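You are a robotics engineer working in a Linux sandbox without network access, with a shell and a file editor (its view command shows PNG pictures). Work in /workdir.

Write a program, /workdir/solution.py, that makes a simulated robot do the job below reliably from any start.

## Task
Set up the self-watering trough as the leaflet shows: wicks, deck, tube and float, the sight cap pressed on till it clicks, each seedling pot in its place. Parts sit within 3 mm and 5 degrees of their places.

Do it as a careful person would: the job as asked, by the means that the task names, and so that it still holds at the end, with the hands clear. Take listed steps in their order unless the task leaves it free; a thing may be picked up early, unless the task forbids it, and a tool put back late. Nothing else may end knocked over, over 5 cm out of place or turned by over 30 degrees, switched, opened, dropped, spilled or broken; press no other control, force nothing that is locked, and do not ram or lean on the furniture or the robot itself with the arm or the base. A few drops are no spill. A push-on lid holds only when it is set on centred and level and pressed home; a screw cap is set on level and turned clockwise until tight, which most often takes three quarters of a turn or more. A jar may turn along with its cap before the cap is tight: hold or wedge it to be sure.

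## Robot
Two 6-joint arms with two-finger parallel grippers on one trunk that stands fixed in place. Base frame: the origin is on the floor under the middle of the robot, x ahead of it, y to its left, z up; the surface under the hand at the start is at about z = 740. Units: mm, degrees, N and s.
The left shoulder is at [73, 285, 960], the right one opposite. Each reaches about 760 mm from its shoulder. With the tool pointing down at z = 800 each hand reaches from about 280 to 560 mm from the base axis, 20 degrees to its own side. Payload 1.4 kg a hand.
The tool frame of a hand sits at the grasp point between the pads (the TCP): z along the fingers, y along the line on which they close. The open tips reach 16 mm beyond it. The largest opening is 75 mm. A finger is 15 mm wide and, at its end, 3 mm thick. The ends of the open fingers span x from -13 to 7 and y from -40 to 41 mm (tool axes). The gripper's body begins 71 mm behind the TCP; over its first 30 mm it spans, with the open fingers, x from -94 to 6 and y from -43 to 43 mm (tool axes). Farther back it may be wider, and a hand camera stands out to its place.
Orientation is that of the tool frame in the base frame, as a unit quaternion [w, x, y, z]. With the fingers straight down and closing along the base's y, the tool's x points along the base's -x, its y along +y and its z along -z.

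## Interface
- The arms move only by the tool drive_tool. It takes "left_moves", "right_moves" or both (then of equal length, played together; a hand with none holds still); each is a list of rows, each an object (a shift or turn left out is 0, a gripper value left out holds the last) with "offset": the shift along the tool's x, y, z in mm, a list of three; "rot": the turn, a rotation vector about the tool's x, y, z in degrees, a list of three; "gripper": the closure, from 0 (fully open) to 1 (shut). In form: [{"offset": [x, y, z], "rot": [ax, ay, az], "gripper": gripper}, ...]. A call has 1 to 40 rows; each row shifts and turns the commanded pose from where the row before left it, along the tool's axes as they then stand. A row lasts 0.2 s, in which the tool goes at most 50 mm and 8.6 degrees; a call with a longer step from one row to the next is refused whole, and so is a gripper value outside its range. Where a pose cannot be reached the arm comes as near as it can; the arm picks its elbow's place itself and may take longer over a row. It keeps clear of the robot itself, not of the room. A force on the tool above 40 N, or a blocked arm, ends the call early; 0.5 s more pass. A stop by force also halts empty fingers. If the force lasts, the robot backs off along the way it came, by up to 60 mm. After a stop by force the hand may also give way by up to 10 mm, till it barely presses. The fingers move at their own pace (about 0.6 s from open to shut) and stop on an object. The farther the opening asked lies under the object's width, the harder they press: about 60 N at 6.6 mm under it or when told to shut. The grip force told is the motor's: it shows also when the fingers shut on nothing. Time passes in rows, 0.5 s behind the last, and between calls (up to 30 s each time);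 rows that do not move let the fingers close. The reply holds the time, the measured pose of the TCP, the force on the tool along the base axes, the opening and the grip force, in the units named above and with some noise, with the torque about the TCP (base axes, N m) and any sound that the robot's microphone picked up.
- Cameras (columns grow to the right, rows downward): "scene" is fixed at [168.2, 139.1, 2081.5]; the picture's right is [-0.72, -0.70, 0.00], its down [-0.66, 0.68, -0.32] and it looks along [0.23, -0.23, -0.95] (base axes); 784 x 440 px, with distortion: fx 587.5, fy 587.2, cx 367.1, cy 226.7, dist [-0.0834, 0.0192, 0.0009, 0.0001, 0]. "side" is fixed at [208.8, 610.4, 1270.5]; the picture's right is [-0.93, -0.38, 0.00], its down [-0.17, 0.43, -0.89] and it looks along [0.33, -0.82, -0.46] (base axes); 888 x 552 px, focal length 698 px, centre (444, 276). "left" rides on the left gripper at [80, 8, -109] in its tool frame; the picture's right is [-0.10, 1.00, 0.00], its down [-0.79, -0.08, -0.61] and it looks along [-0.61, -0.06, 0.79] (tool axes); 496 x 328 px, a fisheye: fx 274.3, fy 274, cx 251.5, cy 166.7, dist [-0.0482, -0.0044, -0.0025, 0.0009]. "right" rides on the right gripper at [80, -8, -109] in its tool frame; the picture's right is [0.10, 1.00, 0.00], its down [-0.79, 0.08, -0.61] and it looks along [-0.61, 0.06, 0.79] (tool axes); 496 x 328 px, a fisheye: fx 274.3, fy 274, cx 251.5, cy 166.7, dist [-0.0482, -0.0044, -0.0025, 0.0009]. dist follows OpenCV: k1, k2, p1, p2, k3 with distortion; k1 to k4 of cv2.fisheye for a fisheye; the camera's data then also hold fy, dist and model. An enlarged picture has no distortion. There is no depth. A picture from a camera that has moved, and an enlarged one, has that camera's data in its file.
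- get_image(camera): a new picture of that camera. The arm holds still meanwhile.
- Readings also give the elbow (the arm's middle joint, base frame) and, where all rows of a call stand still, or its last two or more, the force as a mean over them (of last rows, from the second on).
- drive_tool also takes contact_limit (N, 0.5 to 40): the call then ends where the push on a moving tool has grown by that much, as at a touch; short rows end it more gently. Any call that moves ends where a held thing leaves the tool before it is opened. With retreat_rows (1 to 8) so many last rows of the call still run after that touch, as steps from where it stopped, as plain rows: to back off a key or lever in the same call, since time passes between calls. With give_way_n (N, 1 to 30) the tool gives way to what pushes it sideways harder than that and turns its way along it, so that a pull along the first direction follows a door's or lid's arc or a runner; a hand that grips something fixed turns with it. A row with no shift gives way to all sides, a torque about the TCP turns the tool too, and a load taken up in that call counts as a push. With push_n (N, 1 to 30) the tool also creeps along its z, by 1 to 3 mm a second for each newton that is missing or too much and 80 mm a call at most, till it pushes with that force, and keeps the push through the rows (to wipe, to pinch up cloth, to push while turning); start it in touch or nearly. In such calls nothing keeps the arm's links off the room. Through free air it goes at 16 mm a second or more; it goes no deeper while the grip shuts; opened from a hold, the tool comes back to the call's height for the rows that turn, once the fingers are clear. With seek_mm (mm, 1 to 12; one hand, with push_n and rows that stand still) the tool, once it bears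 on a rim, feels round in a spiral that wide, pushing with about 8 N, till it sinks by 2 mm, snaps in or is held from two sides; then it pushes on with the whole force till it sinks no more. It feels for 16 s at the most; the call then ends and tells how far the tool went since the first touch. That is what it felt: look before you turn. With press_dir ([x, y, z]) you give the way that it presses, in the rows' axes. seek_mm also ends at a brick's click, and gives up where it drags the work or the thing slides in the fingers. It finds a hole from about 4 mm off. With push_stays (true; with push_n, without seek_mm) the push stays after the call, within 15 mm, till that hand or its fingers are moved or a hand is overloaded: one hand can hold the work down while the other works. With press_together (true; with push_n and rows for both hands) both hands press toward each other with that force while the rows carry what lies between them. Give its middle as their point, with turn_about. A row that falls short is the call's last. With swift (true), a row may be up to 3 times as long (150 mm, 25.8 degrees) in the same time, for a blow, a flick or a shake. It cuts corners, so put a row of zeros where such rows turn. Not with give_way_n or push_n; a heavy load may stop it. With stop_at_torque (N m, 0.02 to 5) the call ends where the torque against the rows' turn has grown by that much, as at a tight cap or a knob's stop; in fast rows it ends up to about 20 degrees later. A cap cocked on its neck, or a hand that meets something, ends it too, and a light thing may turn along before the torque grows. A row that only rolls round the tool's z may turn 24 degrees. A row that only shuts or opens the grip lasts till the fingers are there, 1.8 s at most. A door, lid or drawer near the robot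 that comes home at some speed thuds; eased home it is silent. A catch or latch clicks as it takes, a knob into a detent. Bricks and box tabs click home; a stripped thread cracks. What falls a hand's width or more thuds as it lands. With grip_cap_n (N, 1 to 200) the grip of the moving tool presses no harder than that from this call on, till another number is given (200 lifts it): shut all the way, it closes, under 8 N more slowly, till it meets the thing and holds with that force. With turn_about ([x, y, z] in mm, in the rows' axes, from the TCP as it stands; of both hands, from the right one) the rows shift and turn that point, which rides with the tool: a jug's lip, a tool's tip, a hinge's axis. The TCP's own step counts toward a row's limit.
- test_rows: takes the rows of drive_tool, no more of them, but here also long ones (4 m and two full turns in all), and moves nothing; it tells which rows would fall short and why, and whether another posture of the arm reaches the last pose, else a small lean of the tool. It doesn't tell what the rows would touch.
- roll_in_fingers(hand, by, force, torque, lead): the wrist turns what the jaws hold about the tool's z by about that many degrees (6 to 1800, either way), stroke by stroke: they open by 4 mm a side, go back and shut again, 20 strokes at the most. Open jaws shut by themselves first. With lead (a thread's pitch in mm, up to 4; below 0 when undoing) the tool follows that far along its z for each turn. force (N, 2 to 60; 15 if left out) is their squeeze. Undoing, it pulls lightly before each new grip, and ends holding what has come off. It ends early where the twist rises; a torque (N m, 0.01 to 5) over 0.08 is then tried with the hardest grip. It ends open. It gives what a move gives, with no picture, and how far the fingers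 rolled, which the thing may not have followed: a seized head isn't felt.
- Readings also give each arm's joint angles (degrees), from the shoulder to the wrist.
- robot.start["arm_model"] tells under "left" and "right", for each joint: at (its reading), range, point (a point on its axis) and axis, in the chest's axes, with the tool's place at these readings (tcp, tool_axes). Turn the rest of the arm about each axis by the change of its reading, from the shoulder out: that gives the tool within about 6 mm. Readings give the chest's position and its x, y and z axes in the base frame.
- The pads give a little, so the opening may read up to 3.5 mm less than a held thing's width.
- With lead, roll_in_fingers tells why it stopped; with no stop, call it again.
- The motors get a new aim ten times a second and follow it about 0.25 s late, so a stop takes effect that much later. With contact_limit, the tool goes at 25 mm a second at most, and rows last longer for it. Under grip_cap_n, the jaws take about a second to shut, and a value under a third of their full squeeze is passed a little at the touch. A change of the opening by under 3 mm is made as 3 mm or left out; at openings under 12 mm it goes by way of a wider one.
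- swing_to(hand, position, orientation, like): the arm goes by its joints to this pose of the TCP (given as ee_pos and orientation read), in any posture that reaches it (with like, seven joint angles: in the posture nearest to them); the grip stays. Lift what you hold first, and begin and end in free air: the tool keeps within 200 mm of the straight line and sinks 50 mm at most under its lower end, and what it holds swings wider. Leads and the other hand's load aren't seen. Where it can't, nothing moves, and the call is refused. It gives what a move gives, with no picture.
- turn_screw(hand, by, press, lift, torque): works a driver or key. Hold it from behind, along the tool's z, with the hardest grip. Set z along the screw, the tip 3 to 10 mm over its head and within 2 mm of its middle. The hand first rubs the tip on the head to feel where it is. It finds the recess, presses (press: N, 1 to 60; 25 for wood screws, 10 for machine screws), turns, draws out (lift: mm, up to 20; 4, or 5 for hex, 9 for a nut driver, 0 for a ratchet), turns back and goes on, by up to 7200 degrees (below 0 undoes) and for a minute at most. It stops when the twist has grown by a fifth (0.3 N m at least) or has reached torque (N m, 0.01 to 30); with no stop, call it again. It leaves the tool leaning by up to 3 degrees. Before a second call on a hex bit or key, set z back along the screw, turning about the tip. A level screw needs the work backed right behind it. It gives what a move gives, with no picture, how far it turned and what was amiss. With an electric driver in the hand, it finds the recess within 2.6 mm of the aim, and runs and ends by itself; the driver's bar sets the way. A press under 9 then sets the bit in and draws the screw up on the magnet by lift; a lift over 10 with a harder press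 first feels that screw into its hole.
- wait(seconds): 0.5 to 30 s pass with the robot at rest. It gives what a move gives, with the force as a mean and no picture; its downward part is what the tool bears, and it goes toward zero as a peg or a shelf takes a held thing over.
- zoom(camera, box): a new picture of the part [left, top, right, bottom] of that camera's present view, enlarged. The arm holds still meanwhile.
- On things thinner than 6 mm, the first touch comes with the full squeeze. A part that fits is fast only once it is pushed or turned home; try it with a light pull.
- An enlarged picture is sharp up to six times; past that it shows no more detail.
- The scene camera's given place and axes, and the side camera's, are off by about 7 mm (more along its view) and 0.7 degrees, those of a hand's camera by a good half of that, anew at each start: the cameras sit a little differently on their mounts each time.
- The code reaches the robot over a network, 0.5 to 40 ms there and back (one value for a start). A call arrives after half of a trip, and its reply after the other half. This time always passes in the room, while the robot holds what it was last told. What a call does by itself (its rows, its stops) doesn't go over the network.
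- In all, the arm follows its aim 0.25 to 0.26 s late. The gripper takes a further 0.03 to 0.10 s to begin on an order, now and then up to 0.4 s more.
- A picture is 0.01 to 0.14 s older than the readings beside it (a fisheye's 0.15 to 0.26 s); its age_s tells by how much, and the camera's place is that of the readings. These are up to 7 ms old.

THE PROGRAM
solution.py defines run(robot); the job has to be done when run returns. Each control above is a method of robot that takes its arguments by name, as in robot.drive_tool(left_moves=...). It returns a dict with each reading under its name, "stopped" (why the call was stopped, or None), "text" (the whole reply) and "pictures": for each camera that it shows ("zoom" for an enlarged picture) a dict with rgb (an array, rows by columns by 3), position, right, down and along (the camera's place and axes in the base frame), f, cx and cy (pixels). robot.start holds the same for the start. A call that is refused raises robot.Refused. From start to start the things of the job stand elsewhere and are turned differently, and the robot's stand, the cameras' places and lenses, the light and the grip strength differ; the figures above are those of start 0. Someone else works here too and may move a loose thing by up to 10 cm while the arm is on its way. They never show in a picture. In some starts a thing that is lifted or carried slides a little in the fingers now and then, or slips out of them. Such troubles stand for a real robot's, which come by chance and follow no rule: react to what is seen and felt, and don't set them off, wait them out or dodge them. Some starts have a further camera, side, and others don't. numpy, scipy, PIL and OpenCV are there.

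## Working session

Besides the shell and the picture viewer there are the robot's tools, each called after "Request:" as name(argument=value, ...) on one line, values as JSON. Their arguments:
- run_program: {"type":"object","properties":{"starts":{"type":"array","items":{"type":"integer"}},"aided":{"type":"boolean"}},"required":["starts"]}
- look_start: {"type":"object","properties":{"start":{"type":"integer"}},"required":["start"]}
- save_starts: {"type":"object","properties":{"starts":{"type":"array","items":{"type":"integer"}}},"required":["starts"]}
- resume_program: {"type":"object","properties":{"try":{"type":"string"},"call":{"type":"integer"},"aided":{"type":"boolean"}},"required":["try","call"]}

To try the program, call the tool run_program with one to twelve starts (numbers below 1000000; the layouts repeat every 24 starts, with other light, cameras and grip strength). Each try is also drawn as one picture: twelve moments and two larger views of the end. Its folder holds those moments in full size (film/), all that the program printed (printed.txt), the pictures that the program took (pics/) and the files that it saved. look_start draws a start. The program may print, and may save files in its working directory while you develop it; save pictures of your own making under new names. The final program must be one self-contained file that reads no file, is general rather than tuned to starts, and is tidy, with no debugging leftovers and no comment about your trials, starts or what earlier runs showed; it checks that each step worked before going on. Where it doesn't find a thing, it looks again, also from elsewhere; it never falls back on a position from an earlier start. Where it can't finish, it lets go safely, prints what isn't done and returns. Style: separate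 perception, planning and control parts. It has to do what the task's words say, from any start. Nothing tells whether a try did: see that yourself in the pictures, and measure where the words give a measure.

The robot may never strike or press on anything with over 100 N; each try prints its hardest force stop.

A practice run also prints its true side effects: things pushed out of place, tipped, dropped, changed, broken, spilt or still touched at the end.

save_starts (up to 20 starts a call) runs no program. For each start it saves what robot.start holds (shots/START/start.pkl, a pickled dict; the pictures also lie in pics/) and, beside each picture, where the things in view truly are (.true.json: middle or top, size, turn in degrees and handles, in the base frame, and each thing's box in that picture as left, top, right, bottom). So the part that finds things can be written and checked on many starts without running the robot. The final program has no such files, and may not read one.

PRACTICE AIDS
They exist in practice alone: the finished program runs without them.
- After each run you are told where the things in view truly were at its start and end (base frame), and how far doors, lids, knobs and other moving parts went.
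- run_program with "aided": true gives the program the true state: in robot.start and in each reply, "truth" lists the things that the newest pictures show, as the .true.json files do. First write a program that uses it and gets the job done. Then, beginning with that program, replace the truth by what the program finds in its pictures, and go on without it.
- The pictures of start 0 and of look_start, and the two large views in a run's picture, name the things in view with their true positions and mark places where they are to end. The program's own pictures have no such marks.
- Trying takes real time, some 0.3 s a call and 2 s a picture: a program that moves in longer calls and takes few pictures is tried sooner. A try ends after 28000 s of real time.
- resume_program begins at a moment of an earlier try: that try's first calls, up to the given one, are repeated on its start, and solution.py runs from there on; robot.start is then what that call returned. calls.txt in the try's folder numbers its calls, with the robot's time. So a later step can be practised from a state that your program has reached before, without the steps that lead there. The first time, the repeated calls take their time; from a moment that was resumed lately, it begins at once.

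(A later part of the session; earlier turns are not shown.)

```bash
cd /workdir/dev && cat > t49.py <<'EOF'
exec(open('t47.py').read().replace('len(R)<3','len(R)<1').split('p=np.r_')[0])
for sig in ([.6,.5,.7,2.8,2,2.8,3.5,3.5,3.5],[.6,.4,.7,2.8,2,2.8,2.5,2.5,2.5],[1.7,1.5,1.5,2.7,2.2,2.7,.01,.01,.01]):
  for q1 in (-20,0,20):
    p=np.r_[q1,48,79,0,0,np.log(sig),0,0,0]; out={'left':[], 'right':[]}
    for run,side,base,A,b in DATA:
        P=prior(side,base,p)[0]
        if sig[-1]<0.1: P=np.diag(np.array(sig)**2)
        C=A@P@A.T+np.eye(len(b)); out[side].append((b@np.linalg.solve(C,b)/len(b),np.linalg.slogdet(C)[1]+b@np.linalg.solve(C,b)))
    print(sig,q1,{k:np.array(v)[:,1].sum().round() for k,v in out.items()})
    if q1==0: print('  ',np.array(out['left'])[:,0].round(1),'\n  ',np.array(out['right'])[:,0].round(1))
EOF
OMP_NUM_THREADS=1 python3 t49.py; grep -n "\.arm\b" ../src/*.py | grep -v "^../src/f_plan" | cut -c1-170
```

```text
[0.6, 0.5, 0.7, 2.8, 2, 2.8, 3.5, 3.5, 3.5] -20 {'left': np.float64(967.0), 'right': np.float64(1433.0)}
[0.6, 0.5, 0.7, 2.8, 2, 2.8, 3.5, 3.5, 3.5] 0 {'left': np.float64(961.0), 'right': np.float64(1386.0)}
   [ 1.2  0.4  0.7  0.3  0.3  0.3  1.9  0.3  1.   0.6  1.7  0.7  2.   0.3 20.7  0.7  7.1  0.6] 
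   [0.3 0.2 0.2 0.3 0.3 0.3 0.2 0.3 0.3 0.4 0.3 0.4 0.4 0.4 0.3 0.9 0.4 0.3 0.2 0.8 0.3]
[0.6, 0.5, 0.7, 2.8, 2, 2.8, 3.5, 3.5, 3.5] 20 {'left': np.float64(969.0), 'right': np.float64(1406.0)}
[0.6, 0.4, 0.7, 2.8, 2, 2.8, 2.5, 2.5, 2.5] -20 {'left': np.float64(1059.0), 'right': np.float64(1446.0)}
[0.6, 0.4, 0.7, 2.8, 2, 2.8, 2.5, 2.5, 2.5] 0 {'left': np.float64(1028.0), 'right': np.float64(1361.0)}
   [ 1.5  0.7  1.   0.3  0.3  0.3  1.9  0.4  1.   0.6  2.   1.1  2.1  0.3 30.7  1.   8.1  0.9] 
   [0.3 0.2 0.2 0.3 0.3 0.3 0.2 0.3 0.3 0.4 0.4 0.4 0.4 0.4 0.3 1.  0.5 0.3 0.2 0.8 0.3]
[0.6, 0.4, 0.7, 2.8, 2, 2.8, 2.5, 2.5, 2.5] 20 {'left': np.float64(1028.0), 'right': np.float64(1400.0)}
[1.7, 1.5, 1.5, 2.7, 2.2, 2.7, 0.01, 0.01, 0.01] -20 {'left': np.float64(1443.0), 'right': np.float64(3663.0)}
[1.7, 1.5, 1.5, 2.7, 2.2, 2.7, 0.01, 0.01, 0.01] 0 {'left': np.float64(1443.0), 'right': np.float64(3663.0)}
   [ 8.5  0.1  6.4  0.5  0.4  0.7  2.   1.1  1.   0.7  1.1  0.7  2.4  3.7 42.9  1.9  7.5  0.3] 
   [1.1 0.3 0.2 0.4 0.3 0.5 0.2 0.3 0.7 5.4 0.7 1.8 3.4 0.4 0.9 0.9 6.1 0.4 1.  6.2 0.3]
[1.7, 1.5, 1.5, 2.7, 2.2, 2.7, 0.01, 0.01, 0.01] 20 {'left': np.float64(1443.0), 'right': np.float64(3663.0)}
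../src/d_belief.py:77:        self.belief, self.arm, self.told, self.q = belief, arm, told, q
../src/d_belief.py:87:        return self.told @ inv(self.arm.pose(self.q)) @ self.arm.pose(self.q + self.error)
../src/d_belief.py:91:        J[:, self.at] = np.tile(self.arm.jacobian(self.q + self.error), 2)
../src/d_belief.py:107:        self.arm.limits = self.arm.read_limits + self.error
../src/d_belief.py:111:        q = self.arm.solve(pose)[0]
../src/d_belief.py:112:        return pose @ inv(self.arm.pose(q)) @ self.arm.pose(q - self.error)
../src/h_hand.py:46:        self.arm = Arm(robot.start["arm_model"][side], np.array(robot.start["chest position"]))
../src/h_hand.py:48:        self.tool = ToolNode(belief, self.arm, *self._readings())
../src/h_hand.py:53:        self.parked = np.array([80 * np.sign(self.arm.base[1]), -5, 95, 75, 0, 0])
../src/h_hand.py:58:        return told, self.arm.angles(self.reply[self.side + "_joint angles"])
../src/h_hand.py:70:        pose, points, _ = self.arm.chain(self.joints)
../src/h_hand.py:107:        q, self.load = np.vstack([self.arm.solve(self.tool.told)[0], path]), np.zeros(3)
../src/h_hand.py:110:        if not self.send(self.arm.pose(q[rows] + self.lead.angles(ways)), gap, **options):
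../src/h_hand.py:114:        if np.linalg.norm(twist_between(self.arm.pose(q[-1]), self.tool.told)[:3]) > 25:
../src/h_hand.py:117:        self.lead.learn(ways[-1], q[-1] - self.arm.solve(self.tool.told)[0], np.abs(q[-1] - q[0]).max())
../src/h_hand.py:123:        moves = np.linalg.norm(np.diff(self.arm.pose(q)[:, :3, 3], axis=0), axis=1)
../src/h_hand.py:135:        return self.drive(self.arm.solve(np.array(path[1:]))[0], **options)
../src/h_hand.py:156:                torques = self.arm.jacobian(self.arm.solve(T)[0]).T @ np.r_[f, np.cross(point, f)] / DEG
../src/h_hand.py:157:                path.append(self.arm.solve(self.tool.told_for(T))[0] + torques / self.arm.STIFFNESS)
../src/i_handle.py:31:            way = find_way(room, hand.arm, hand.joints, q, self.balls(hand))
../src/i_handle.py:43:        self.swing(hand, hand.arm.solve(pose)[0], gap)
../src/i_handle.py:122:        pose = hover_pose(self.planner.room(), hop.hand.arm, hop.take, rise, hand_balls(gap))
../src/i_handle.py:220:        if hand.arm.solve(pose)[1] < -1.5:
../src/i_handle.py:272:        way = ways[np.argmin(hold_costs(self.planner.room(), hand.arm, poses, hand.gap, 5) + (0, 1, 3, 3))]
../src/j_job.py:55:        self.handler.sight([min(self.hands, key=lambda hand: np.linalg.norm(hand.arm.base - trough.middle))], trough)
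```

```bash
cd /workdir/dev && cp -r ../src ../cache/src_035 && cat > e_tmp.py <<'EOF'
from ed import *
sub('a_geometry.py','import functools\n','import copy\nimport functools\n')
sub('a_geometry.py','''        self.limits = self.read_limits = np.sort(''','''        self.limits = np.sort(''')
sub('a_geometry.py','''    def angles(self, reading):''','''    def adjusted(self, shift, offsets):
        """The same arm with its base shifted and the zeros of its joints offset."""
        arm = copy.copy(self)
        arm.base, arm.limits = self.base + shift, self.limits + offsets
        return arm

    def angles(self, reading):''')
between('d_belief.py','class ToolNode:','class Camera(Node):','''class ToolNode:
    """A hand's true tool frame: the readings plus a lasting offset and a changing play in each joint, and a shift.

    The shift makes up for the offsets at the fingertips, to within `TIPS`, in the middle of the arm's reach.
    """

    OFFSET = np.array([0.7, 0.6, 0.8, 2.9, 2.2, 2.9])
    PLAY = np.array([0.2, 0.15, 0.2, 0.4, 0.4, 0.5])
    TIPS = np.full(3, 3.5)
    MIDDLE = np.array([0.0, 48, 79, 53, 0, 0])

    def __init__(self, belief, model, told, q):
        self.belief, self.model, self.told, self.q = belief, model, told, q
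        self.state = np.zeros(15)
        root = np.diag(np.r_[self.OFFSET, self.PLAY, self.TIPS])
        root[12:, :6] = -model.pose(self.MIDDLE)[:3, :3] @ model.jacobian(self.MIDDLE)[:3] * self.OFFSET
        belief.add(self, root @ root.T)

    @property
    def error(self):
        return self.state[:6] + self.state[6:12]

    @property
    def shift(self):
        return self.state[12:]

    @property
    def pose(self):
        return shifted(self.told @ inv(self.model.pose(self.q)) @ self.model.pose(self.q + self.error), self.shift)

    def jacobian(self):
        J, joints = np.zeros((6, len(self.belief.P))), self.model.jacobian(self.q + self.error)
        J[:, self.at] = np.hstack([joints, joints, np.eye(6, 3) @ self.pose[:3, :3].T])
        return J

    def correct(self, step):
        self.state += step

    def moved(self, told, q):
        travel = np.abs(q - self.q)
        kept = np.exp(-(travel + 0.1 * travel.max() + 0.05) / 1.5)
        drift = np.minimum(travel.max(), 30) / 30 * (0.25 * self.PLAY) ** 2
        keep, P = np.r_[np.ones(6), kept, np.ones(3)], self.belief.P
        P[self.at, :] *= keep[:, None]
        P[:, self.at] *= keep
        P[self.at, self.at] += np.diag(np.r_[drift, (1 - kept ** 2) * self.PLAY ** 2, np.zeros(3)])
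        self.state *= keep
        self.told, self.q = told, q

    def told_for(self, pose):
        """What the readings will be when the tool truly is at this pose."""
        pose = shifted(pose, -self.shift)
        q = self.model.solve(pose)[0]
        return pose @ inv(self.model.pose(q)) @ self.model.pose(q - self.error)


''')
s=open('/workdir/src/h_hand.py').read()
s=s.replace('self.arm.','self.model.').replace('self.arm = Arm','self.model = Arm').replace('ToolNode(belief, self.arm,','ToolNode(belief, self.model,')
open('/workdir/src/h_hand.py','w').write(s)
sub('h_hand.py','self.model.chain(self.joints)','self.arm.chain(self.joints)')
sub('h_hand.py','''                torques = self.model.jacobian(self.model.solve(T)[0]).T @ np.r_[f, np.cross(point, f)] / DEG
                path.append(self.model.solve(self.tool.told_for(T))[0] + torques / self.model.STIFFNESS)
''','''                q = self.model.solve(self.tool.told_for(T))[0]
                torques = self.model.jacobian(q + self.tool.error).T @ np.r_[f, np.cross(point, f)] / DEG
                path.append(q + torques / Arm.STIFFNESS)
''')
sub('h_hand.py','''    @property
    def pose(self):
        return self.tool.pose
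''','''    @property
    def arm(self):
        """The arm as it truly stands; `model` is the arm as the readings have it."""
        return self.model.adjusted(self.tool.shift, self.tool.error)

    @property
    def pose(self):
        return self.tool.pose
''')
EOF
python3 e_tmp.py && cd .. && sed -i 's/q0=self.arm.solve/q0=self.model.solve/' dev/log.py && python3 dev/build.py dev/log.py && sed -n 1,60p runs/035_start43/out.txt | cut -c1-170; grep -n "!!" runs/035_start43/out.txt
```

```text
   find_fingers c2 -> True left
   find_fingers c4 -> True left
   find_fingers c7 -> True right
   find_fingers c9 -> True right
CHECKPOINT 10 advance
survey [c10 20s] 
   survey c14 -> None []
sight [c14 189s] trough
    settle 0 left [-1.6  -0.83 -0.43] 0.3 F [2.1 0.1 0.2]
   find_fingers c16 -> True right
  m1 c17 trough/loose True n328 found 0.85 score 0.57 sur 3 d [-11.16  -4.78 -12.75] lean 3.0 at [ 686. -130.  740.]
CHECKPOINT 17 advance
approach [c17 220s] wick right az 10 tilt 40 at [ 458. -256.  776.] -> az 10 tilt 40 at [ 691. -228.  788.] seat
    settle 1 left [ 0.55 -0.02  1.42] 0.5 F [-1.9 -1.7  1.2]
  m2 c20 blue pot/loose True n138 found 0.86 score 0.55 sur 10 d [ 0.97  0.47 -8.14] lean 1.6 at [ 571. -323.  740.]
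  m3 c20 pink pot/loose True n76 found 0.86 score 0.57 sur 2 d [ 0.35  1.87 -0.25] lean 0.2 at [ 475. -357.  740.]
  m4 c20 wick/loose True n68 found 0.94 score 0.63 sur 1 d [ 2.31 -0.4  -0.05] lean 0.0 at [ 569. -254.  740.]
  m5 c20 wick/loose True n68 found 1.00 score 0.68 sur 3 d [ 1.79  1.77 -0.9 ] lean 0.2 at [ 469. -254.  740.]
  m6 c20 parts block/loose True n32 found 1.00 score 0.60 sur 1 d [1.86 0.78 0.16] lean 0.1 at [459. -86. 740.]
take [c20 235s] wick right az 10 tilt 40 at [ 462. -255.  775.] w 14 play 7.0
  m7 c22 wick/loose True n70 found 0.99 score 0.68 sur 1 d [-2.05 -0.22 -1.6 ] lean 0.4 at [ 468. -253.  739.]
    settle 2 left [-0.67 -0.88 -0.66] 0.2 F [ 0.3  0.5 -0.2]
    settle 1 left [ 0.91 -0.6   0.78] 0.2 F [0.2 0.3 0.6]
  m8 c26 wick/loose True n70 found 0.91 score 0.60 sur 0 d [-0.4  -0.08 -0.3 ] lean 0.2 at [ 468. -253.  739.]
    settle 1 left [ 0.29  0.18 -0.4 ] 0.2 F [-0.1  0.4  0.1]
    settle 0 left [ 0.29  0.18 -0.4 ] 0.2 F [-0.1  0.4  0.1]
   take c29 -> None gap 13.0 slip [-0.63 -0.   -2.04 -0.01  0.14 -9.81]
CHECKPOINT 29 advance
    settle 1 left [6.93 0.52 9.95] 1.2 F [-3.4 -1.3 -1. ]
  m9 c32 wick/held True n51 found 0.92 score 0.71 sur 1 d [ 0.81 -0.04  0.82] lean 2.0 at [ 693. -227.  801.]
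insert [c32 258s] az 10 tilt 39 at [ 687. -228.  838.] drop 4 gap 13.0
  m10 c33 trough/loose True n250 found 0.87 score 0.56 sur 24 d [8.53 1.48 6.6 ] lean 0.2 at [ 697. -132.  740.]
!! Trouble: the arm can't bring the wick to its place as it is held
CHECKPOINT 33 advance
survey [c34 270s] 
   survey c38 -> None []
    settle 1 left [-0.43 -0.63 -0.37] 0.3 F [ 0.4 -0.1 -1.1]
  m11 c41 wick/held True n51 found 1.00 score 0.71 sur 3 d [-0.39  0.23  0.27] lean 0.9 at [ 440. -299.  770.]
set_down [c41 287s] az -0 tilt 39 at [ 434. -299.  807.] gap 13.0
    settle 1 left [-0.42  0.21 -0.74] 0.4 F [0.1 0.9 1. ]
    settle 2 left [ 1.55 -0.59  0.58] 0.4 F [ 0.  -0.6  0.1]
release [c44 291s] F [ 0.  -0.6  0.1]
CHECKPOINT 46 advance
approach [c46 297s] wick right az -0 tilt 45 at [ 430. -299.  775.] -> az 10 tilt 45 at [ 695. -173.  791.] seat
    settle 0 left [-1.77 -1.09 -0.54] 0.4 F [1.4 0.6 0.1]
  m12 c48 pink pot/loose True n138 found 0.84 score 0.54 sur 2 d [-1.18  1.72 -2.88] lean 0.4 at [ 484. -359.  740.]
  m13 c48 wick/loose True n68 found 1.00 score 0.69 sur 3 d [ 3.48 -0.87 -1.09] lean 0.2 at [ 440. -300.  739.]
  m14 c48 parts block/loose True n22 found 1.00 score 0.62 sur 0 d [ 0.25  0.22 -0.42] lean 0.1 at [465. -89. 740.]
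take [c48 304s] wick right az 0 tilt 45 at [ 433. -300.  775.] w 14 play 7.0
  m15 c50 wick/loose True n70 found 0.96 score 0.63 sur 1 d [-1.52 -0.04 -1.55] lean 0.3 at [ 440. -300.  739.]
    settle 1 left [ 0.22 -1.08  1.12] 0.2 F [ 0.7  0.5 -0.4]
    settle 2 left [ 1.08 -0.3   0.54] 0.3 F [ 0.1 -0.2  0.3]
  m16 c54 wick/loose True n70 found 0.94 score 0.62 sur 0 d [-1.24 -0.42 -0.82] lean 0.2 at [ 440. -300.  739.]
    settle 0 left [ 0.11 -1.08  0.  ] 0.1 F [ 0.1 -0.2  0.3]
    settle 0 left [ 0.11 -1.08  0.  ] 0.1 F [ 0.1 -0.2  0.3]
   take c56 -> None gap 13.0 slip [-1.92  0.   -1.31  0.    0.36  0.08]
CHECKPOINT 56 advance
    settle 0 left [0.96 1.24 0.96] 0.4 F [-0.9 -0.5 -0.4]
  m17 c58 wick/held True n50 found 0.98 score 0.73 sur 3 d [1.93 0.48 0.83] lean 3.0 at [ 703. -171.  810.]
insert [c58 327s] az 10 tilt 45 at [ 696. -173.  846.] drop 4 gap 13.0
33:!! Trouble: the arm can't bring the wick to its place as it is held
177:!! Trouble: the deck isn't where it was
520:!! The trough is set up.
```

Request:
run_program(starts=[62,67,52,57,59,63])

```text
start 62: the program ran to its end; ended at 537 s after 354 calls; force stops 0; side effects: none; picture: runs/036_start62/film.png
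truly, at the start (base frame, mm): watering trough middle [568.0, -158.0, 771.0], turned -94.0 degrees; clay wick middle [296.0, -125.0, 758.0], turned -163.0 degrees; clay wick middle [389.0, -311.0, 758.0], turned -19.0 degrees; clay wick middle [419.0, -134.0, 758.0], turned 129.0 degrees; pot deck middle [550.0, 129.0, 754.0], turned -99.0 degrees; level tube middle [576.0, -337.0, 775.0], turned 46.0 degrees; level float middle [358.0, -213.0, 789.0], turned -90.0 degrees; pink seedling pot middle [458.0, -264.0, 787.0], turned 126.0 degrees; yellow seedling pot middle [571.0, -436.0, 787.0], turned 167.0 degrees; blue seedling pot middle [357.0, -397.0, 787.0], turned -47.0 degrees; sight cap middle [267.0, -421.0, 755.0], turned 8.0 degrees; parts block middle [358.0, -170.0, 748.0], turned -90.0 degrees; filter screen middle [438.0, -615.0, 757.0], turned -90.0 degrees; valve wheel middle [348.0, -665.0, 753.0], turned -90.0 degrees; address label middle [463.0, 340.0, 815.0], turned -90.0 degrees; filter bowl middle [533.0, -630.0, 767.0], turned -90.0 degrees
truly, at the end (base frame, mm): watering trough middle [568.0, -158.0, 771.0], turned -94.0 degrees; clay wick middle [574.0, -61.0, 766.0], turned 146.0 degrees; clay wick middle [566.0, -198.0, 766.0], turned -14.0 degrees; clay wick middle [571.0, -118.0, 766.0], turned 109.0 degrees; pot deck middle [567.0, -159.0, 804.0], turned -94.0 degrees; level tube middle [563.0, -257.0, 783.0], turned 41.0 degrees; level float middle [562.0, -257.0, 792.0], turned -101.0 degrees; pink seedling pot middle [573.0, -60.0, 812.0], turned 135.0 degrees; yellow seedling pot middle [570.0, -120.0, 812.0], turned -113.0 degrees; blue seedling pot middle [565.0, -199.0, 812.0], turned 42.0 degrees; sight cap middle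 [563.0, -257.0, 835.0], turned -141.0 degrees; plant carton back bottom flap middle [332.0, 570.0, 751.0], turned to 0.0 degrees (shut 90.0, open 0.0); plant carton right bottom flap middle [336.0, 535.0, 744.0], turned to -0.0 degrees (shut 90.0, open 0.0); plant carton front bottom flap middle [332.0, 720.0, 742.0], turned to 0.0 degrees (shut 90.0, open 0.0); valve wheel middle [348.0, -665.0, 753.0], turned -90.0 degrees; plant carton left bottom flap middle [336.0, 755.0, 748.0], turned to 0.0 degrees (shut 90.0, open 0.0)
truly, parts that move: plant carton back bottom flap turns from 90 (shut) to 0 (open) degrees: 0 at the start, 0 to 0 on the way, 0 at the end; plant carton right bottom flap turns from 90 (shut) to 0 (open) degrees: -0 at the start, -0 to -0 on the way, -0 at the end; plant carton front bottom flap turns from 90 (shut) to 0 (open) degrees: 0 at the start, 0 to 0 on the way, 0 at the end; plant carton left bottom flap turns from 90 (shut) to 0 (open) degrees: 0 at the start, 0 to 0 on the way, 0 at the end
Trouble: the yellow pot isn't where it was
The trough is set up.

start 67: the program ran to its end; ended at 536 s after 338 calls; force stops 0; side effects: none; picture: runs/036_start67/film.png
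truly, at the start (base frame, mm): watering trough middle [675.0, -133.0, 771.0], turned 97.0 degrees; clay wick middle [552.0, -255.0, 758.0], turned 4.0 degrees; clay wick middle [453.0, -256.0, 758.0], turned -146.0 degrees; clay wick middle [586.0, 45.0, 758.0], turned -34.0 degrees; pot deck middle [571.0, 164.0, 754.0], turned 3.0 degrees; level tube middle [518.0, 32.0, 775.0], turned 178.0 degrees; level float middle [444.0, -132.0, 789.0], turned -92.0 degrees; pink seedling pot middle [459.0, -358.0, 787.0], turned 10.0 degrees; yellow seedling pot middle [446.0, -458.0, 787.0], turned -127.0 degrees; blue seedling pot middle [554.0, -322.0, 787.0], turned 167.0 degrees; sight cap middle [374.0, -48.0, 755.0], turned 62.0 degrees; address label middle [563.0, 440.0, 815.0], turned -90.0 degrees; parts block middle [445.0, -89.0, 748.0], turned -92.0 degrees; plant carton right bottom flap middle [436.0, 635.0, 744.0], turned to -0.0 degrees (shut 90.0, open 0.0); label feeder middle [589.0, 440.0, 777.0], turned -90.0 degrees; plant carton back bottom flap middle [432.0, 670.0, 751.0], turned to 0.0 degrees (shut 90.0, open 0.0)
truly, at the end (base frame, mm): watering trough middle [675.0, -133.0, 771.0], turned 97.0 degrees; clay wick middle [680.0, -172.0, 766.0], turned 15.0 degrees; clay wick middle [686.0, -230.0, 766.0], turned -146.0 degrees; clay wick middle [669.0, -93.0, 766.0], turned -92.0 degrees; pot deck middle [674.0, -132.0, 804.0], turned 97.0 degrees; level tube middle [662.0, -36.0, 783.0], turned 175.0 degrees; level float middle [663.0, -36.0, 792.0], turned -90.0 degrees; pink seedling pot middle [687.0, -229.0, 812.0], turned 30.0 degrees; yellow seedling pot middle [680.0, -173.0, 812.0], turned -69.0 degrees; blue seedling pot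 middle [668.0, -92.0, 812.0], turned 167.0 degrees; sight cap middle [662.0, -36.0, 835.0], turned 154.0 degrees; plant carton right bottom flap middle [436.0, 635.0, 744.0], turned to -0.0 degrees (shut 90.0, open 0.0); plant carton back bottom flap middle [432.0, 670.0, 751.0], turned to 0.0 degrees (shut 90.0, open 0.0)
truly, parts that move: plant carton right bottom flap turns from 90 (shut) to 0 (open) degrees: -0 at the start, -0 to -0 on the way, -0 at the end; plant carton back bottom flap turns from 90 (shut) to 0 (open) degrees: 0 at the start, 0 to 0 on the way, 0 at the end
The trough is set up.

start 52: the program ran to its end; ended at 514 s after 340 calls; force stops 0; side effects: none; picture: runs/036_start52/film.png
truly, at the start (base frame, mm): watering trough middle [538.0, -90.0, 771.0], turned -90.0 degrees; clay wick middle [470.0, -32.0, 758.0], turned 152.0 degrees; clay wick middle [575.0, 74.0, 758.0], turned -13.0 degrees; clay wick middle [344.0, -336.0, 758.0], turned 16.0 degrees; pot deck middle [415.0, 194.0, 754.0], turned 172.0 degrees; level tube middle [624.0, -288.0, 775.0], turned -42.0 degrees; level float middle [358.0, -113.0, 789.0], turned -90.0 degrees; pink seedling pot middle [357.0, -394.0, 787.0], turned -71.0 degrees; yellow seedling pot middle [291.0, -188.0, 787.0], turned -94.0 degrees; blue seedling pot middle [412.0, -233.0, 787.0], turned 100.0 degrees; sight cap middle [439.0, -117.0, 755.0], turned 116.0 degrees; parts block middle [358.0, -70.0, 748.0], turned -90.0 degrees; filter screen middle [438.0, -515.0, 757.0], turned -90.0 degrees; valve wheel middle [348.0, -565.0, 753.0], turned -90.0 degrees; filter bowl middle [533.0, -530.0, 767.0], turned -90.0 degrees; address label middle [463.0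, 440.0, 815.0], turned -90.0 degrees
truly, at the end (base frame, mm): watering trough middle [538.0, -90.0, 771.0], turned -90.0 degrees; clay wick middle [538.0, -130.0, 766.0], turned 154.0 degrees; clay wick middle [538.0, 8.0, 766.0], turned 55.0 degrees; clay wick middle [538.0, -50.0, 766.0], turned 56.0 degrees; pot deck middle [538.0, -90.0, 804.0], turned -90.0 degrees; level tube middle [538.0, -188.0, 783.0], turned -36.0 degrees; level float middle [538.0, -188.0, 792.0], turned -108.0 degrees; pink seedling pot middle [540.0, 7.0, 812.0], turned -39.0 degrees; yellow seedling pot middle [539.0, -49.0, 812.0], turned -85.0 degrees; blue seedling pot middle [538.0, -129.0, 812.0], turned 160.0 degrees; sight cap middle [538.0, -188.0, 835.0], turned 171.0 degrees; plant carton right bottom flap middle [336.0, 635.0, 744.0], turned to -0.0 degrees (shut 90.0, open 0.0); plant carton back bottom flap middle [332.0, 670.0, 751.0], turned to 0.0 degrees (shut 90.0, open 0.0); valve wheel middle [348.0, -565.0, 753.0], turned -90.0 degrees; pressure gauge middle [358.0, -650.0, 755.0], turned -65.0 degrees; address label middle [463.0, 440.0, 815.0], turned -90.0 degrees
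truly, parts that move: plant carton right bottom flap turns from 90 (shut) to 0 (open) degrees: -0 at the start, -0 to -0 on the way, -0 at the end; plant carton back bottom flap turns from 90 (shut) to 0 (open) degrees: 0 at the start, 0 to 0 on the way, 0 at the end
The trough is set up.

start 57: the program ran to its end; ended at 532 s after 335 calls; force stops 0; side effects: none; picture: runs/036_start57/film.png
truly, at the start (base frame, mm): watering trough middle [468.0, -188.0, 771.0], turned 78.0 degrees; clay wick middle [348.0, -364.0, 758.0], turned 121.0 degrees; clay wick middle [492.0, 11.0, 758.0], turned -14.0 degrees; clay wick middle [567.0, -169.0, 758.0], turned -166.0 degrees; pot deck middle [502.0, 156.0, 754.0], turned -28.0 degrees; level tube middle [357.0, -265.0, 775.0], turned 88.0 degrees; level float middle [358.0, -163.0, 789.0], turned -90.0 degrees; pink seedling pot middle [502.0, -495.0, 787.0], turned 125.0 degrees; yellow seedling pot middle [613.0, -284.0, 787.0], turned 21.0 degrees; blue seedling pot middle [348.0, -446.0, 787.0], turned 154.0 degrees; sight cap middle [625.0, -155.0, 755.0], turned -97.0 degrees; parts block middle [358.0, -120.0, 748.0], turned -90.0 degrees; filter screen middle [438.0, -565.0, 757.0], turned -90.0 degrees; address label middle [463.0, 390.0, 815.0], turned -90.0 degrees; valve wheel middle [348.0, -615.0, 753.0], turned -90.0 degrees; filter bowl middle [533.0, -580.0, 767.0], turned -90.0 degrees
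truly, at the end (base frame, mm): watering trough middle [468.0, -188.0, 771.0], turned 78.0 degrees; clay wick middle [459.0, -227.0, 766.0], turned 141.0 degrees; clay wick middle [447.0, -284.0, 766.0], turned -44.0 degrees; clay wick middle [476.0, -148.0, 766.0], turned -156.0 degrees; pot deck middle [467.0, -188.0, 804.0], turned 78.0 degrees; level tube middle [489.0, -93.0, 783.0], turned 99.0 degrees; level float middle [489.0, -92.0, 792.0], turned -90.0 degrees; pink seedling pot middle [446.0, -285.0, 812.0], turned 155.0 degrees; yellow seedling pot middle [459.0, -226.0, 812.0], turned 61.0 degrees; blue seedling pot middle [475.0, -149.0, 812.0], turned -126.0 degrees; sight cap middle [489.0, -93.0, 835.0], turned 116.0 degrees; plant carton back bottom flap middle [332.0, 620.0, 751.0], turned to 0.0 degrees (shut 90.0, open 0.0); plant carton right bottom flap middle [336.0, 585.0, 744.0], turned to -0.0 degrees (shut 90.0, open 0.0); valve wheel middle [348.0, -615.0, 753.0], turned -90.0 degrees; plant carton front bottom flap middle [332.0, 770.0, 742.0], turned to 0.0 degrees (shut 90.0, open 0.0); plant carton back wall middle [426.0, 620.0, 751.0], turned to 178.0 degrees (shut 90.0, open 0.0)
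truly, parts that move: plant carton back bottom flap turns from 90 (shut) to 0 (open) degrees: 0 at the start, 0 to 0 on the way, 0 at the end; plant carton right bottom flap turns from 90 (shut) to 0 (open) degrees: -0 at the start, -0 to -0 on the way, -0 at the end; plant carton right wall turns from 90 (shut) to 0 (open) degrees: 2 at the start, 2 to 2 on the way, 2 at the end; plant carton front bottom flap turns from 90 (shut) to 0 (open) degrees: 0 at the start, 0 to 0 on the way, 0 at the end; plant carton back wall turns from 90 (shut) to 0 (open) degrees: 178 at the start, 178 to 178 on the way, 178 at the end
The trough is set up.

start 59: the program ran to its end; ended at 634 s after 386 calls; force stops 0; side effects: none; picture: runs/036_start59/film.png
truly, at the start (base frame, mm): watering trough middle [546.0, -180.0, 771.0], turned 88.0 degrees; clay wick middle [391.0, -94.0, 758.0], turned 85.0 degrees; clay wick middle [465.0, 238.0, 758.0], turned 3.0 degrees; clay wick middle [426.0, -262.0, 758.0], turned -135.0 degrees; pot deck middle [501.0, 134.0, 754.0], turned 3.0 degrees; level tube middle [466.0, -296.0, 775.0], turned -97.0 degrees; level float middle [327.0, -215.0, 789.0], turned -89.0 degrees; pink seedling pot middle [417.0, -203.0, 787.0], turned -122.0 degrees; yellow seedling pot middle [464.0, -372.0, 787.0], turned -154.0 degrees; blue seedling pot middle [319.0, -365.0, 787.0], turned -77.0 degrees; sight cap middle [393.0, -449.0, 755.0], turned 2.0 degrees; parts block middle [326.0, -172.0, 748.0], turned -89.0 degrees; filter screen middle [438.0, -565.0, 757.0], turned -90.0 degrees; address label middle [463.0, 390.0, 815.0], turned -90.0 degrees
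truly, at the end (base frame, mm): watering trough middle [546.0, -180.0, 771.0], turned 88.0 degrees; clay wick middle [545.0, -220.0, 766.0], turned 66.0 degrees; clay wick middle [548.0, -140.0, 766.0], turned -59.0 degrees; clay wick middle [542.0, -277.0, 766.0], turned -34.0 degrees; pot deck middle [546.0, -179.0, 804.0], turned 88.0 degrees; level tube middle [550.0, -82.0, 783.0], turned -78.0 degrees; level float middle [551.0, -82.0, 792.0], turned -88.0 degrees; pink seedling pot middle [541.0, -276.0, 812.0], turned 169.0 degrees; yellow seedling pot middle [544.0, -218.0, 812.0], turned -84.0 degrees; blue seedling pot middle [548.0, -139.0, 812.0], turned 13.0 degrees; sight cap middle [550.0, -82.0, 835.0], turned -177.0 degrees; plant carton back bottom flap middle [332.0, 620.0, 751.0], turned to 0.0 degrees (shut 90.0, open 0.0); plant carton right bottom flap middle [336.0, 585.0, 744.0], turned to -0.0 degrees (shut 90.0, open 0.0); valve wheel middle [348.0, -615.0, 753.0], turned -90.0 degrees; pressure gauge middle [358.0, -700.0, 755.0], turned -65.0 degrees; plant carton front bottom flap middle [332.0, 770.0, 742.0], turned to 0.0 degrees (shut 90.0, open 0.0)
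truly, parts that move: plant carton back bottom flap turns from 90 (shut) to 0 (open) degrees: 0 at the start, 0 to 0 on the way, 0 at the end; plant carton right bottom flap turns from 90 (shut) to 0 (open) degrees: -0 at the start, -0 to -0 on the way, -0 at the end; plant carton front bottom flap turns from 90 (shut) to 0 (open) degrees: 0 at the start, 0 to 0 on the way, 0 at the end; plant carton right wall turns from 90 (shut) to 0 (open) degrees: 2 at the start, 2 to 2 on the way, 2 at the end; plant carton right top flap turns from 90 (shut) to 0 (open) degrees: -0 at the start, -0 to -0 on the way, -0 at the end
Trouble: the deck isn't where it was
Trouble: the sight cap slipped out of the fingers
The trough is set up.

start 63: the program ran to its end; ended at 523 s after 345 calls; force stops 0; side effects: none; picture: runs/036_start63/film.png
truly, at the start (base frame, mm): watering trough middle [574.0, -131.0, 771.0], turned -95.0 degrees; clay wick middle [489.0, -196.0, 758.0], turned -80.0 degrees; clay wick middle [350.0, -158.0, 758.0], turned -115.0 degrees; clay wick middle [492.0, -10.0, 758.0], turned -89.0 degrees; pot deck middle [482.0, 161.0, 754.0], turned 156.0 degrees; level tube middle [448.0, -330.0, 775.0], turned -167.0 degrees; level float middle [408.0, -113.0, 789.0], turned -90.0 degrees; pink seedling pot middle [362.0, -277.0, 787.0], turned 146.0 degrees; yellow seedling pot middle [480.0, -66.0, 787.0], turned 87.0 degrees; blue seedling pot middle [462.0, -449.0, 787.0], turned -115.0 degrees; sight cap middle [561.0, -322.0, 755.0], turned -67.0 degrees; parts block middle [408.0, -70.0, 748.0], turned -90.0 degrees; filter screen middle [488.0, -515.0, 757.0], turned -90.0 degrees; valve wheel middle [398.0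, -565.0, 753.0], turned -90.0 degrees; filter bowl middle [583.0, -530.0, 767.0], turned -90.0 degrees
truly, at the end (base frame, mm): watering trough middle [574.0, -131.0, 771.0], turned -95.0 degrees; clay wick middle [577.0, -91.0, 766.0], turned -71.0 degrees; clay wick middle [570.0, -171.0, 766.0], turned -134.0 degrees; clay wick middle [582.0, -33.0, 766.0], turned -51.0 degrees; pot deck middle [573.0, -131.0, 804.0], turned -95.0 degrees; level tube middle [566.0, -228.0, 783.0], turned -157.0 degrees; level float middle [565.0, -228.0, 792.0], turned -110.0 degrees; pink seedling pot middle [581.0, -33.0, 812.0], turned 156.0 degrees; yellow seedling pot middle [576.0, -92.0, 812.0], turned 117.0 degrees; blue seedling pot middle [571.0, -171.0, 812.0], turned -36.0 degrees; sight cap middle [566.0, -228.0, 835.0], turned 174.0 degrees; valve wheel middle [398.0, -565.0, 753.0], turned -90.0 degrees; pressure gauge middle [408.0, -650.0, 755.0], turned -65.0 degrees; plant carton right bottom flap middle [386.0, 635.0, 744.0], turned to -0.0 degrees (shut 90.0, open 0.0); plant carton back bottom flap middle [382.0, 670.0, 751.0], turned to 0.0 degrees (shut 90.0, open 0.0)
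truly, parts that move: plant carton back bottom flap turns from 90 (shut) to 0 (open) degrees: 0 at the start, 0 to 0 on the way, 0 at the end; plant carton right bottom flap turns from 90 (shut) to 0 (open) degrees: -0 at the start, -0 to -0 on the way, -0 at the end
The trough is set up.
```

```bash
cd /workdir/dev && cat > t43.py <<'EOF'
from ck import *
def truth(s):
    j=json.load(open(f'/workdir/shots/{s%24}/pics/000_scene.true.json')); L=j if isinstance(j,list) else j.get('things',j)
    return [t for t in L if 'trough' in t['name']][0]
for d in sorted(glob.glob(f'/workdir/runs/{sys.argv[1]}_*')):
    cks=sorted(int(os.path.basename(f)[2:]) for f in glob.glob(d+'/ck*'))
    if len(cks)<8: continue
    run=os.path.basename(d); s=int(run.split('start')[1]); t=truth(s)
    job=load(run,cks[-2]); tr=job.bench.trough
    out=f"{run:12s} trough err {(tr.pose[:2,3]-t['centre'][:2]).round()} {wrap(heading(tr.pose[:3,0])-t['yaw']):4.1f}"
    for h in job.hands: out+=f" | {h.side[0]} {h.tool.state[:6].round(1)} {h.tool.shift.round()}" if h.registered else ' | -'
    sur=[int(x) for x in re.findall(r' True n.* sur (\d+)',open(d+'/out.txt').read())]
    print(out,'sur>12:',[x for x in sur if x>12])
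EOF
python3 t43.py 036; cd ..; grep -B12 -A8 "!! Trouble" runs/036_start62/out.txt | cut -c1-170;  grep -B14 -A12 "!! Trouble" runs/036_start59/out.txt | cut -c1-170
```

```text
036_start52  trough err [-1. -3.] -1.1 | l [-0.1  0.4  0.7  1.5  1.7  4.5] [11.  3.  2.] | r [-0.3  0.1 -0.4 -5.1  0.5 -1.6] [-25.   2.   3.] sur>12: []
036_start57  trough err [ 0. -1.]  0.2 | l [-0.3  0.3  0.6  2.4 -0.4 -0.2] [13.  2.  2.] | r [ 0.2  0.7  0.1 -5.1  0.4 -5.5] [-16.   1.   8.] sur>12: [34, 32]
036_start59  trough err [2. 0.] -0.3 | l [ 0.1  0.6  0.7  0.7  0.1 -1.5] [8. 2. 4.] | r [-0.   0.4  0.4 -5.   0.8 -2.4] [-17.   3.   7.] sur>12: []
036_start62  trough err [-0. -0.]  0.1 | l [-0.6  0.3 -0.   2.7 -2.1  1. ] [12. -2. -2.] | r [-0.   0.5 -0.3 -6.  -0.3  2.6] [-28.  -4.   6.] sur>12: []
036_start63  trough err [-0.  2.]  0.7 | l [-0.5  0.5 -0.1 -2.8 -1.7 -2.2] [-10.   4.   4.] | r [ 0.3  0.2  0.6  2.1  1.3 -0.8] [13.  3.  4.] sur>12: [13, 132]
036_start67  trough err [1. 1.]  0.4 | l [-0.5  0.5  0.1  2.1 -2.   2.4] [ 8. -3.  0.] | r [-0.7  1.1 -0.8 -4.5 -2.6 -2.9] [-20.  -1.   7.] sur>12: []
  m- c251 tube/seated None
  m108 c251 sight cap/seated True n75 found 0.85 score 0.55 sur 2 d [ 0.9  -0.56  0.54] lean 0.4 at [ 564. -257.  810.]
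   sits c251 -> True sight cap rel [ 0.88 -0.54  0.4 ] off 1.03 lean 0.4
CHECKPOINT 251 advance
approach [c251 925s] yellow pot right az -10 tilt 35 at [ 565. -437.  791.] -> az 60 tilt 35 at [ 569. -123.  821.] seat
    settle 0 left [-1.02 -1.21 -0.9 ] 0.3 F [ 1.2  0.2 -0.5]
  m109 c253 yellow pot/loose False n148 found 0.00 score 0.00 sur 0 d [ 0. -0.  0.] lean 0.0 at [ 570. -438.  740.]
sight [c253 930s] yellow pot
    settle 0 left [1.3  0.63 0.06] 0.3 F [-1.1  0.  -0.4]
  m110 c255 yellow pot/loose False n140 found 0.00 score 0.01 sur 0 d [-0.  0. -0.] lean 0.0 at [ 570. -438.  740.]
    settle 0 left [ 0.99 -0.23 -1.41] 0.1 F [-1.7  0.1  0.4]
  m111 c257 yellow pot/loose False n143 found 0.08 score 0.03 sur 24 d [-20.22   3.46  -7.94] lean 2.7 at [ 570. -438.  740.]
!! Trouble: the yellow pot isn't where it was
CHECKPOINT 257 advance
survey [c258 947s] 
   survey c262 -> None []
approach [c262 955s] yellow pot right az -20 tilt 35 at [ 525. -487.  791.] -> az 60 tilt 35 at [ 569. -124.  821.] seat
    settle 0 left [2.56 0.5  4.93] 0.8 F [0.4 0.3 1.3]
  m112 c264 yellow pot/loose True n151 found 0.86 score 0.56 sur 2 d [ 0.95 -1.28 -2.03] lean 0.0 at [ 532. -490.  740.]
take [c264 965s] yellow pot right az -20 tilt 35 at [ 526. -488.  791.] w 50 play 7.0
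  m113 c266 yellow pot/loose True n141 found 0.79 score 0.53 sur 1 d [-1.33  0.23 -0.45] lean 0.1 at [ 531. -490.  740.]
approach [c137 566s] deck right az -15 tilt 15 at [448. -25. 766.] -> az -3 tilt 15 at [ 547. -181.  816.] seat
    settle 0 left [-1.21  0.7  -1.15] 0.4 F [-1.  -0.1  0.6]
  m54 c140 deck/loose False n224 found 0.37 score 0.23 sur 31 d [-22.65  -2.74   2.5 ] lean 0.6 at [451. -25. 740.]
  m55 c140 trough/loose True n159 found 0.71 score 0.52 sur 5 d [-1.09  0.08  0.03] lean 0.8 at [ 550. -181.  740.]
  m56 c140 parts block/loose True n58 found 1.00 score 0.61 sur 1 d [-0.41  0.94  0.7 ] lean 0.2 at [ 328. -171.  740.]
sight [c140 585s] deck
    settle 0 left [ 2.35  1.6  -1.55] 0.6 F [-1.2 -1.  -0.5]
  m57 c142 deck/loose False n193 found 0.46 score 0.31 sur 62 d [-25.38  26.81   1.94] lean 0.2 at [451. -25. 740.]
  m58 c142 trough/loose True n104 found 0.89 score 0.65 sur 1 d [-1.49  0.92  0.36] lean 0.1 at [ 549. -181.  740.]
  m59 c142 parts block/loose True n34 found 1.00 score 0.59 sur 2 d [ 0.14 -0.74  1.34] lean 0.3 at [ 329. -171.  740.]
    settle 0 left [ 0.79 -0.22  1.48] 0.4 F [-0.7 -1.4  0. ]
  m60 c144 deck/loose False n165 found 0.47 score 0.32 sur 64 d [-25.85  26.98   3.25] lean 0.4 at [451. -25. 740.]
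  m61 c144 trough/loose True n134 found 0.86 score 0.54 sur 2 d [-0.81  1.14  0.51] lean 0.3 at [ 549. -180.  740.]
  m62 c144 parts block/loose True n70 found 1.00 score 0.61 sur 4 d [-2.38  0.    0.75] lean 0.2 at [ 327. -171.  740.]
!! Trouble: the deck isn't where it was
CHECKPOINT 144 advance
survey [c145 608s] 
   survey c149 -> None []
approach [c149 620s] deck right az -14 tilt 22 at [438.  58. 765.] -> az -3 tilt 22 at [ 547. -181.  816.] seat
    settle 0 left [ 1.15 -0.8   1.18] 0.5 F [-1.  -1.8  1.1]
  m63 c151 deck/loose True n224 found 0.97 score 0.69 sur 5 d [-1.36 -0.49  3.54] lean 0.1 at [441.  57. 740.]
take [c151 636s] deck right az -14 tilt 22 at [437.  58. 766.] w 12 play 7.0
  m64 c153 deck/loose True n222 found 0.99 score 0.74 sur 1 d [-0.49 -0.58  1.33] lean 0.0 at [440.  56. 740.]
    settle 2 left [ 0.54 -0.6  -0.19] 0.2 F [-2.4 -2.7  0. ]
    settle 1 left [ 0.83 -0.17 -1.98] 0.1 F [-0.1 -0.2  0.9]
  m65 c157 deck/loose True n214 found 1.00 score 0.73 sur 1 d [ 0.08 -0.26  1.22] lean 0.0 at [440.  56. 740.]
    settle 1 left [-0.6  -0.91 -0.92] 0.1 F [-0.8 -0.6 -0.1]
--
  m111 c239 sight cap/loose True n149 found 0.74 score 0.41 sur 3 d [-3.05 -2.36 -2.37] lean 1.8 at [ 371. -451.  754.]
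  m112 c239 yellow pot/loose True n74 found 0.97 score 0.59 sur 2 d [ 0.13  1.03 -1.89] lean 0.3 at [ 468. -373.  739.]
  m113 c239 blue pot/loose True n62 found 0.87 score 0.53 sur 1 d [-0.34 -0.7  -0.13] lean 0.3 at [ 322. -367.  740.]
take [c239 914s] sight cap right az 2 tilt 13 at [ 397. -451.  764.] w 26.5 play 7.0
  m114 c241 sight cap/loose True n147 found 0.88 score 0.58 sur 2 d [-2.01  0.78 -0.74] lean 1.0 at [ 371. -452.  755.]
    settle 2 left [-0.77  0.59  0.31] 0.2 F [-0.4  0.2  0.1]
    settle 2 left [ 0.59 -0.41  0.93] 0.3 F [ 0.7 -0.9 -0.2]
  m115 c246 sight cap/loose True n143 found 0.87 score 0.59 sur 1 d [-2.1   0.35 -0.55] lean 0.5 at [ 371. -451.  755.]
    settle 1 left [-0.15 -0.8   0.45] 0.1 F [ 0.9 -1.  -0.4]
    settle 0 left [-0.15 -0.8   0.45] 0.1 F [ 0.9 -1.  -0.4]
   take c249 -> None gap 26.4 slip [-0.06 -0.    1.43  0.   -0.35 -0.22]
CHECKPOINT 249 advance
   STOP 250 stopped in row 37 (right hand): the held thing left the tool; the commanded pose is now the measured one
   TEXT 250 ['stopped in row 37 (right hand): the held thing left the tool; the commanded pose is now the measured one']
!! Trouble: the sight cap slipped out of the fingers
CHECKPOINT 250 advance
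survey [c251 965s] 
   survey c255 -> None []
approach [c255 981s] sight cap left az 27 tilt -36 at [324. 138. 763.] -> az -40 tilt 55 at [548. -77. 843.] seat
    settle 0 left [1.46 0.16 7.66] 1.1 F [-0.6  1.1  0.2]
  m116 c257 sight cap/loose True n119 found 0.89 score 0.59 sur 6 d [-6.29  1.95  2.73] lean 3.0 at [292. 123. 756.]
take [c257 1001s] sight cap left az 27 tilt -38 at [322. 138. 762.] w 26.5 play 7.0
  m117 c259 sight cap/loose True n117 found 0.91 score 0.64 sur 2 d [-1.82  0.95  1.62] lean 0.3 at [291. 123. 756.]
    settle 1 left [ 0.24 -0.12 -1.07] 0.1 F [ 0.   0.  -1.1]
    settle 2 left [ 0.23  0.19 -0.29] 0.1 F [ 2.  -0.8 -0.8]
  m118 c263 sight cap/loose True n118 found 0.93 score 0.64 sur 3 d [-2.58 -0.83  1.72] lean 0.5 at [291. 122. 756.]
    settle 1 left [ 0.77 -0.85  0.82] 0.2 F [ 1.5 -0.4 -0.6]
```

```bash
cd /workdir && python3 -c "
import random; random.seed(5)
for rep in range(3): print([24*random.randrange(100,41000)+k for k in (1,7,12,20,5,6,0,2,3,8,10,13,16,17,18,21,22,23,4,9,11,14,15,19)])"
```

```text
[982129, 404167, 566316, 836084, 48005, 734766, 394104, 83954, 249099, 180464, 587170, 740173, 390232, 601289, 857658, 162789, 905134, 394583, 23020, 343281, 644363, 441998, 288783, 614947]
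[253417, 115543, 220668, 974324, 973565, 702054, 201672, 210386, 5187, 10760, 331834, 341317, 263272, 264257, 457434, 495741, 315238, 850535, 324484, 288129, 312059, 605150, 472359, 36331]
[570481, 654991, 263436, 231572, 417341, 104838, 524352, 476378, 951003, 924320, 7714, 939805, 533872, 106241, 489930, 561333, 483814, 758567, 499084, 293025, 759299, 745646, 279423, 92059]
```

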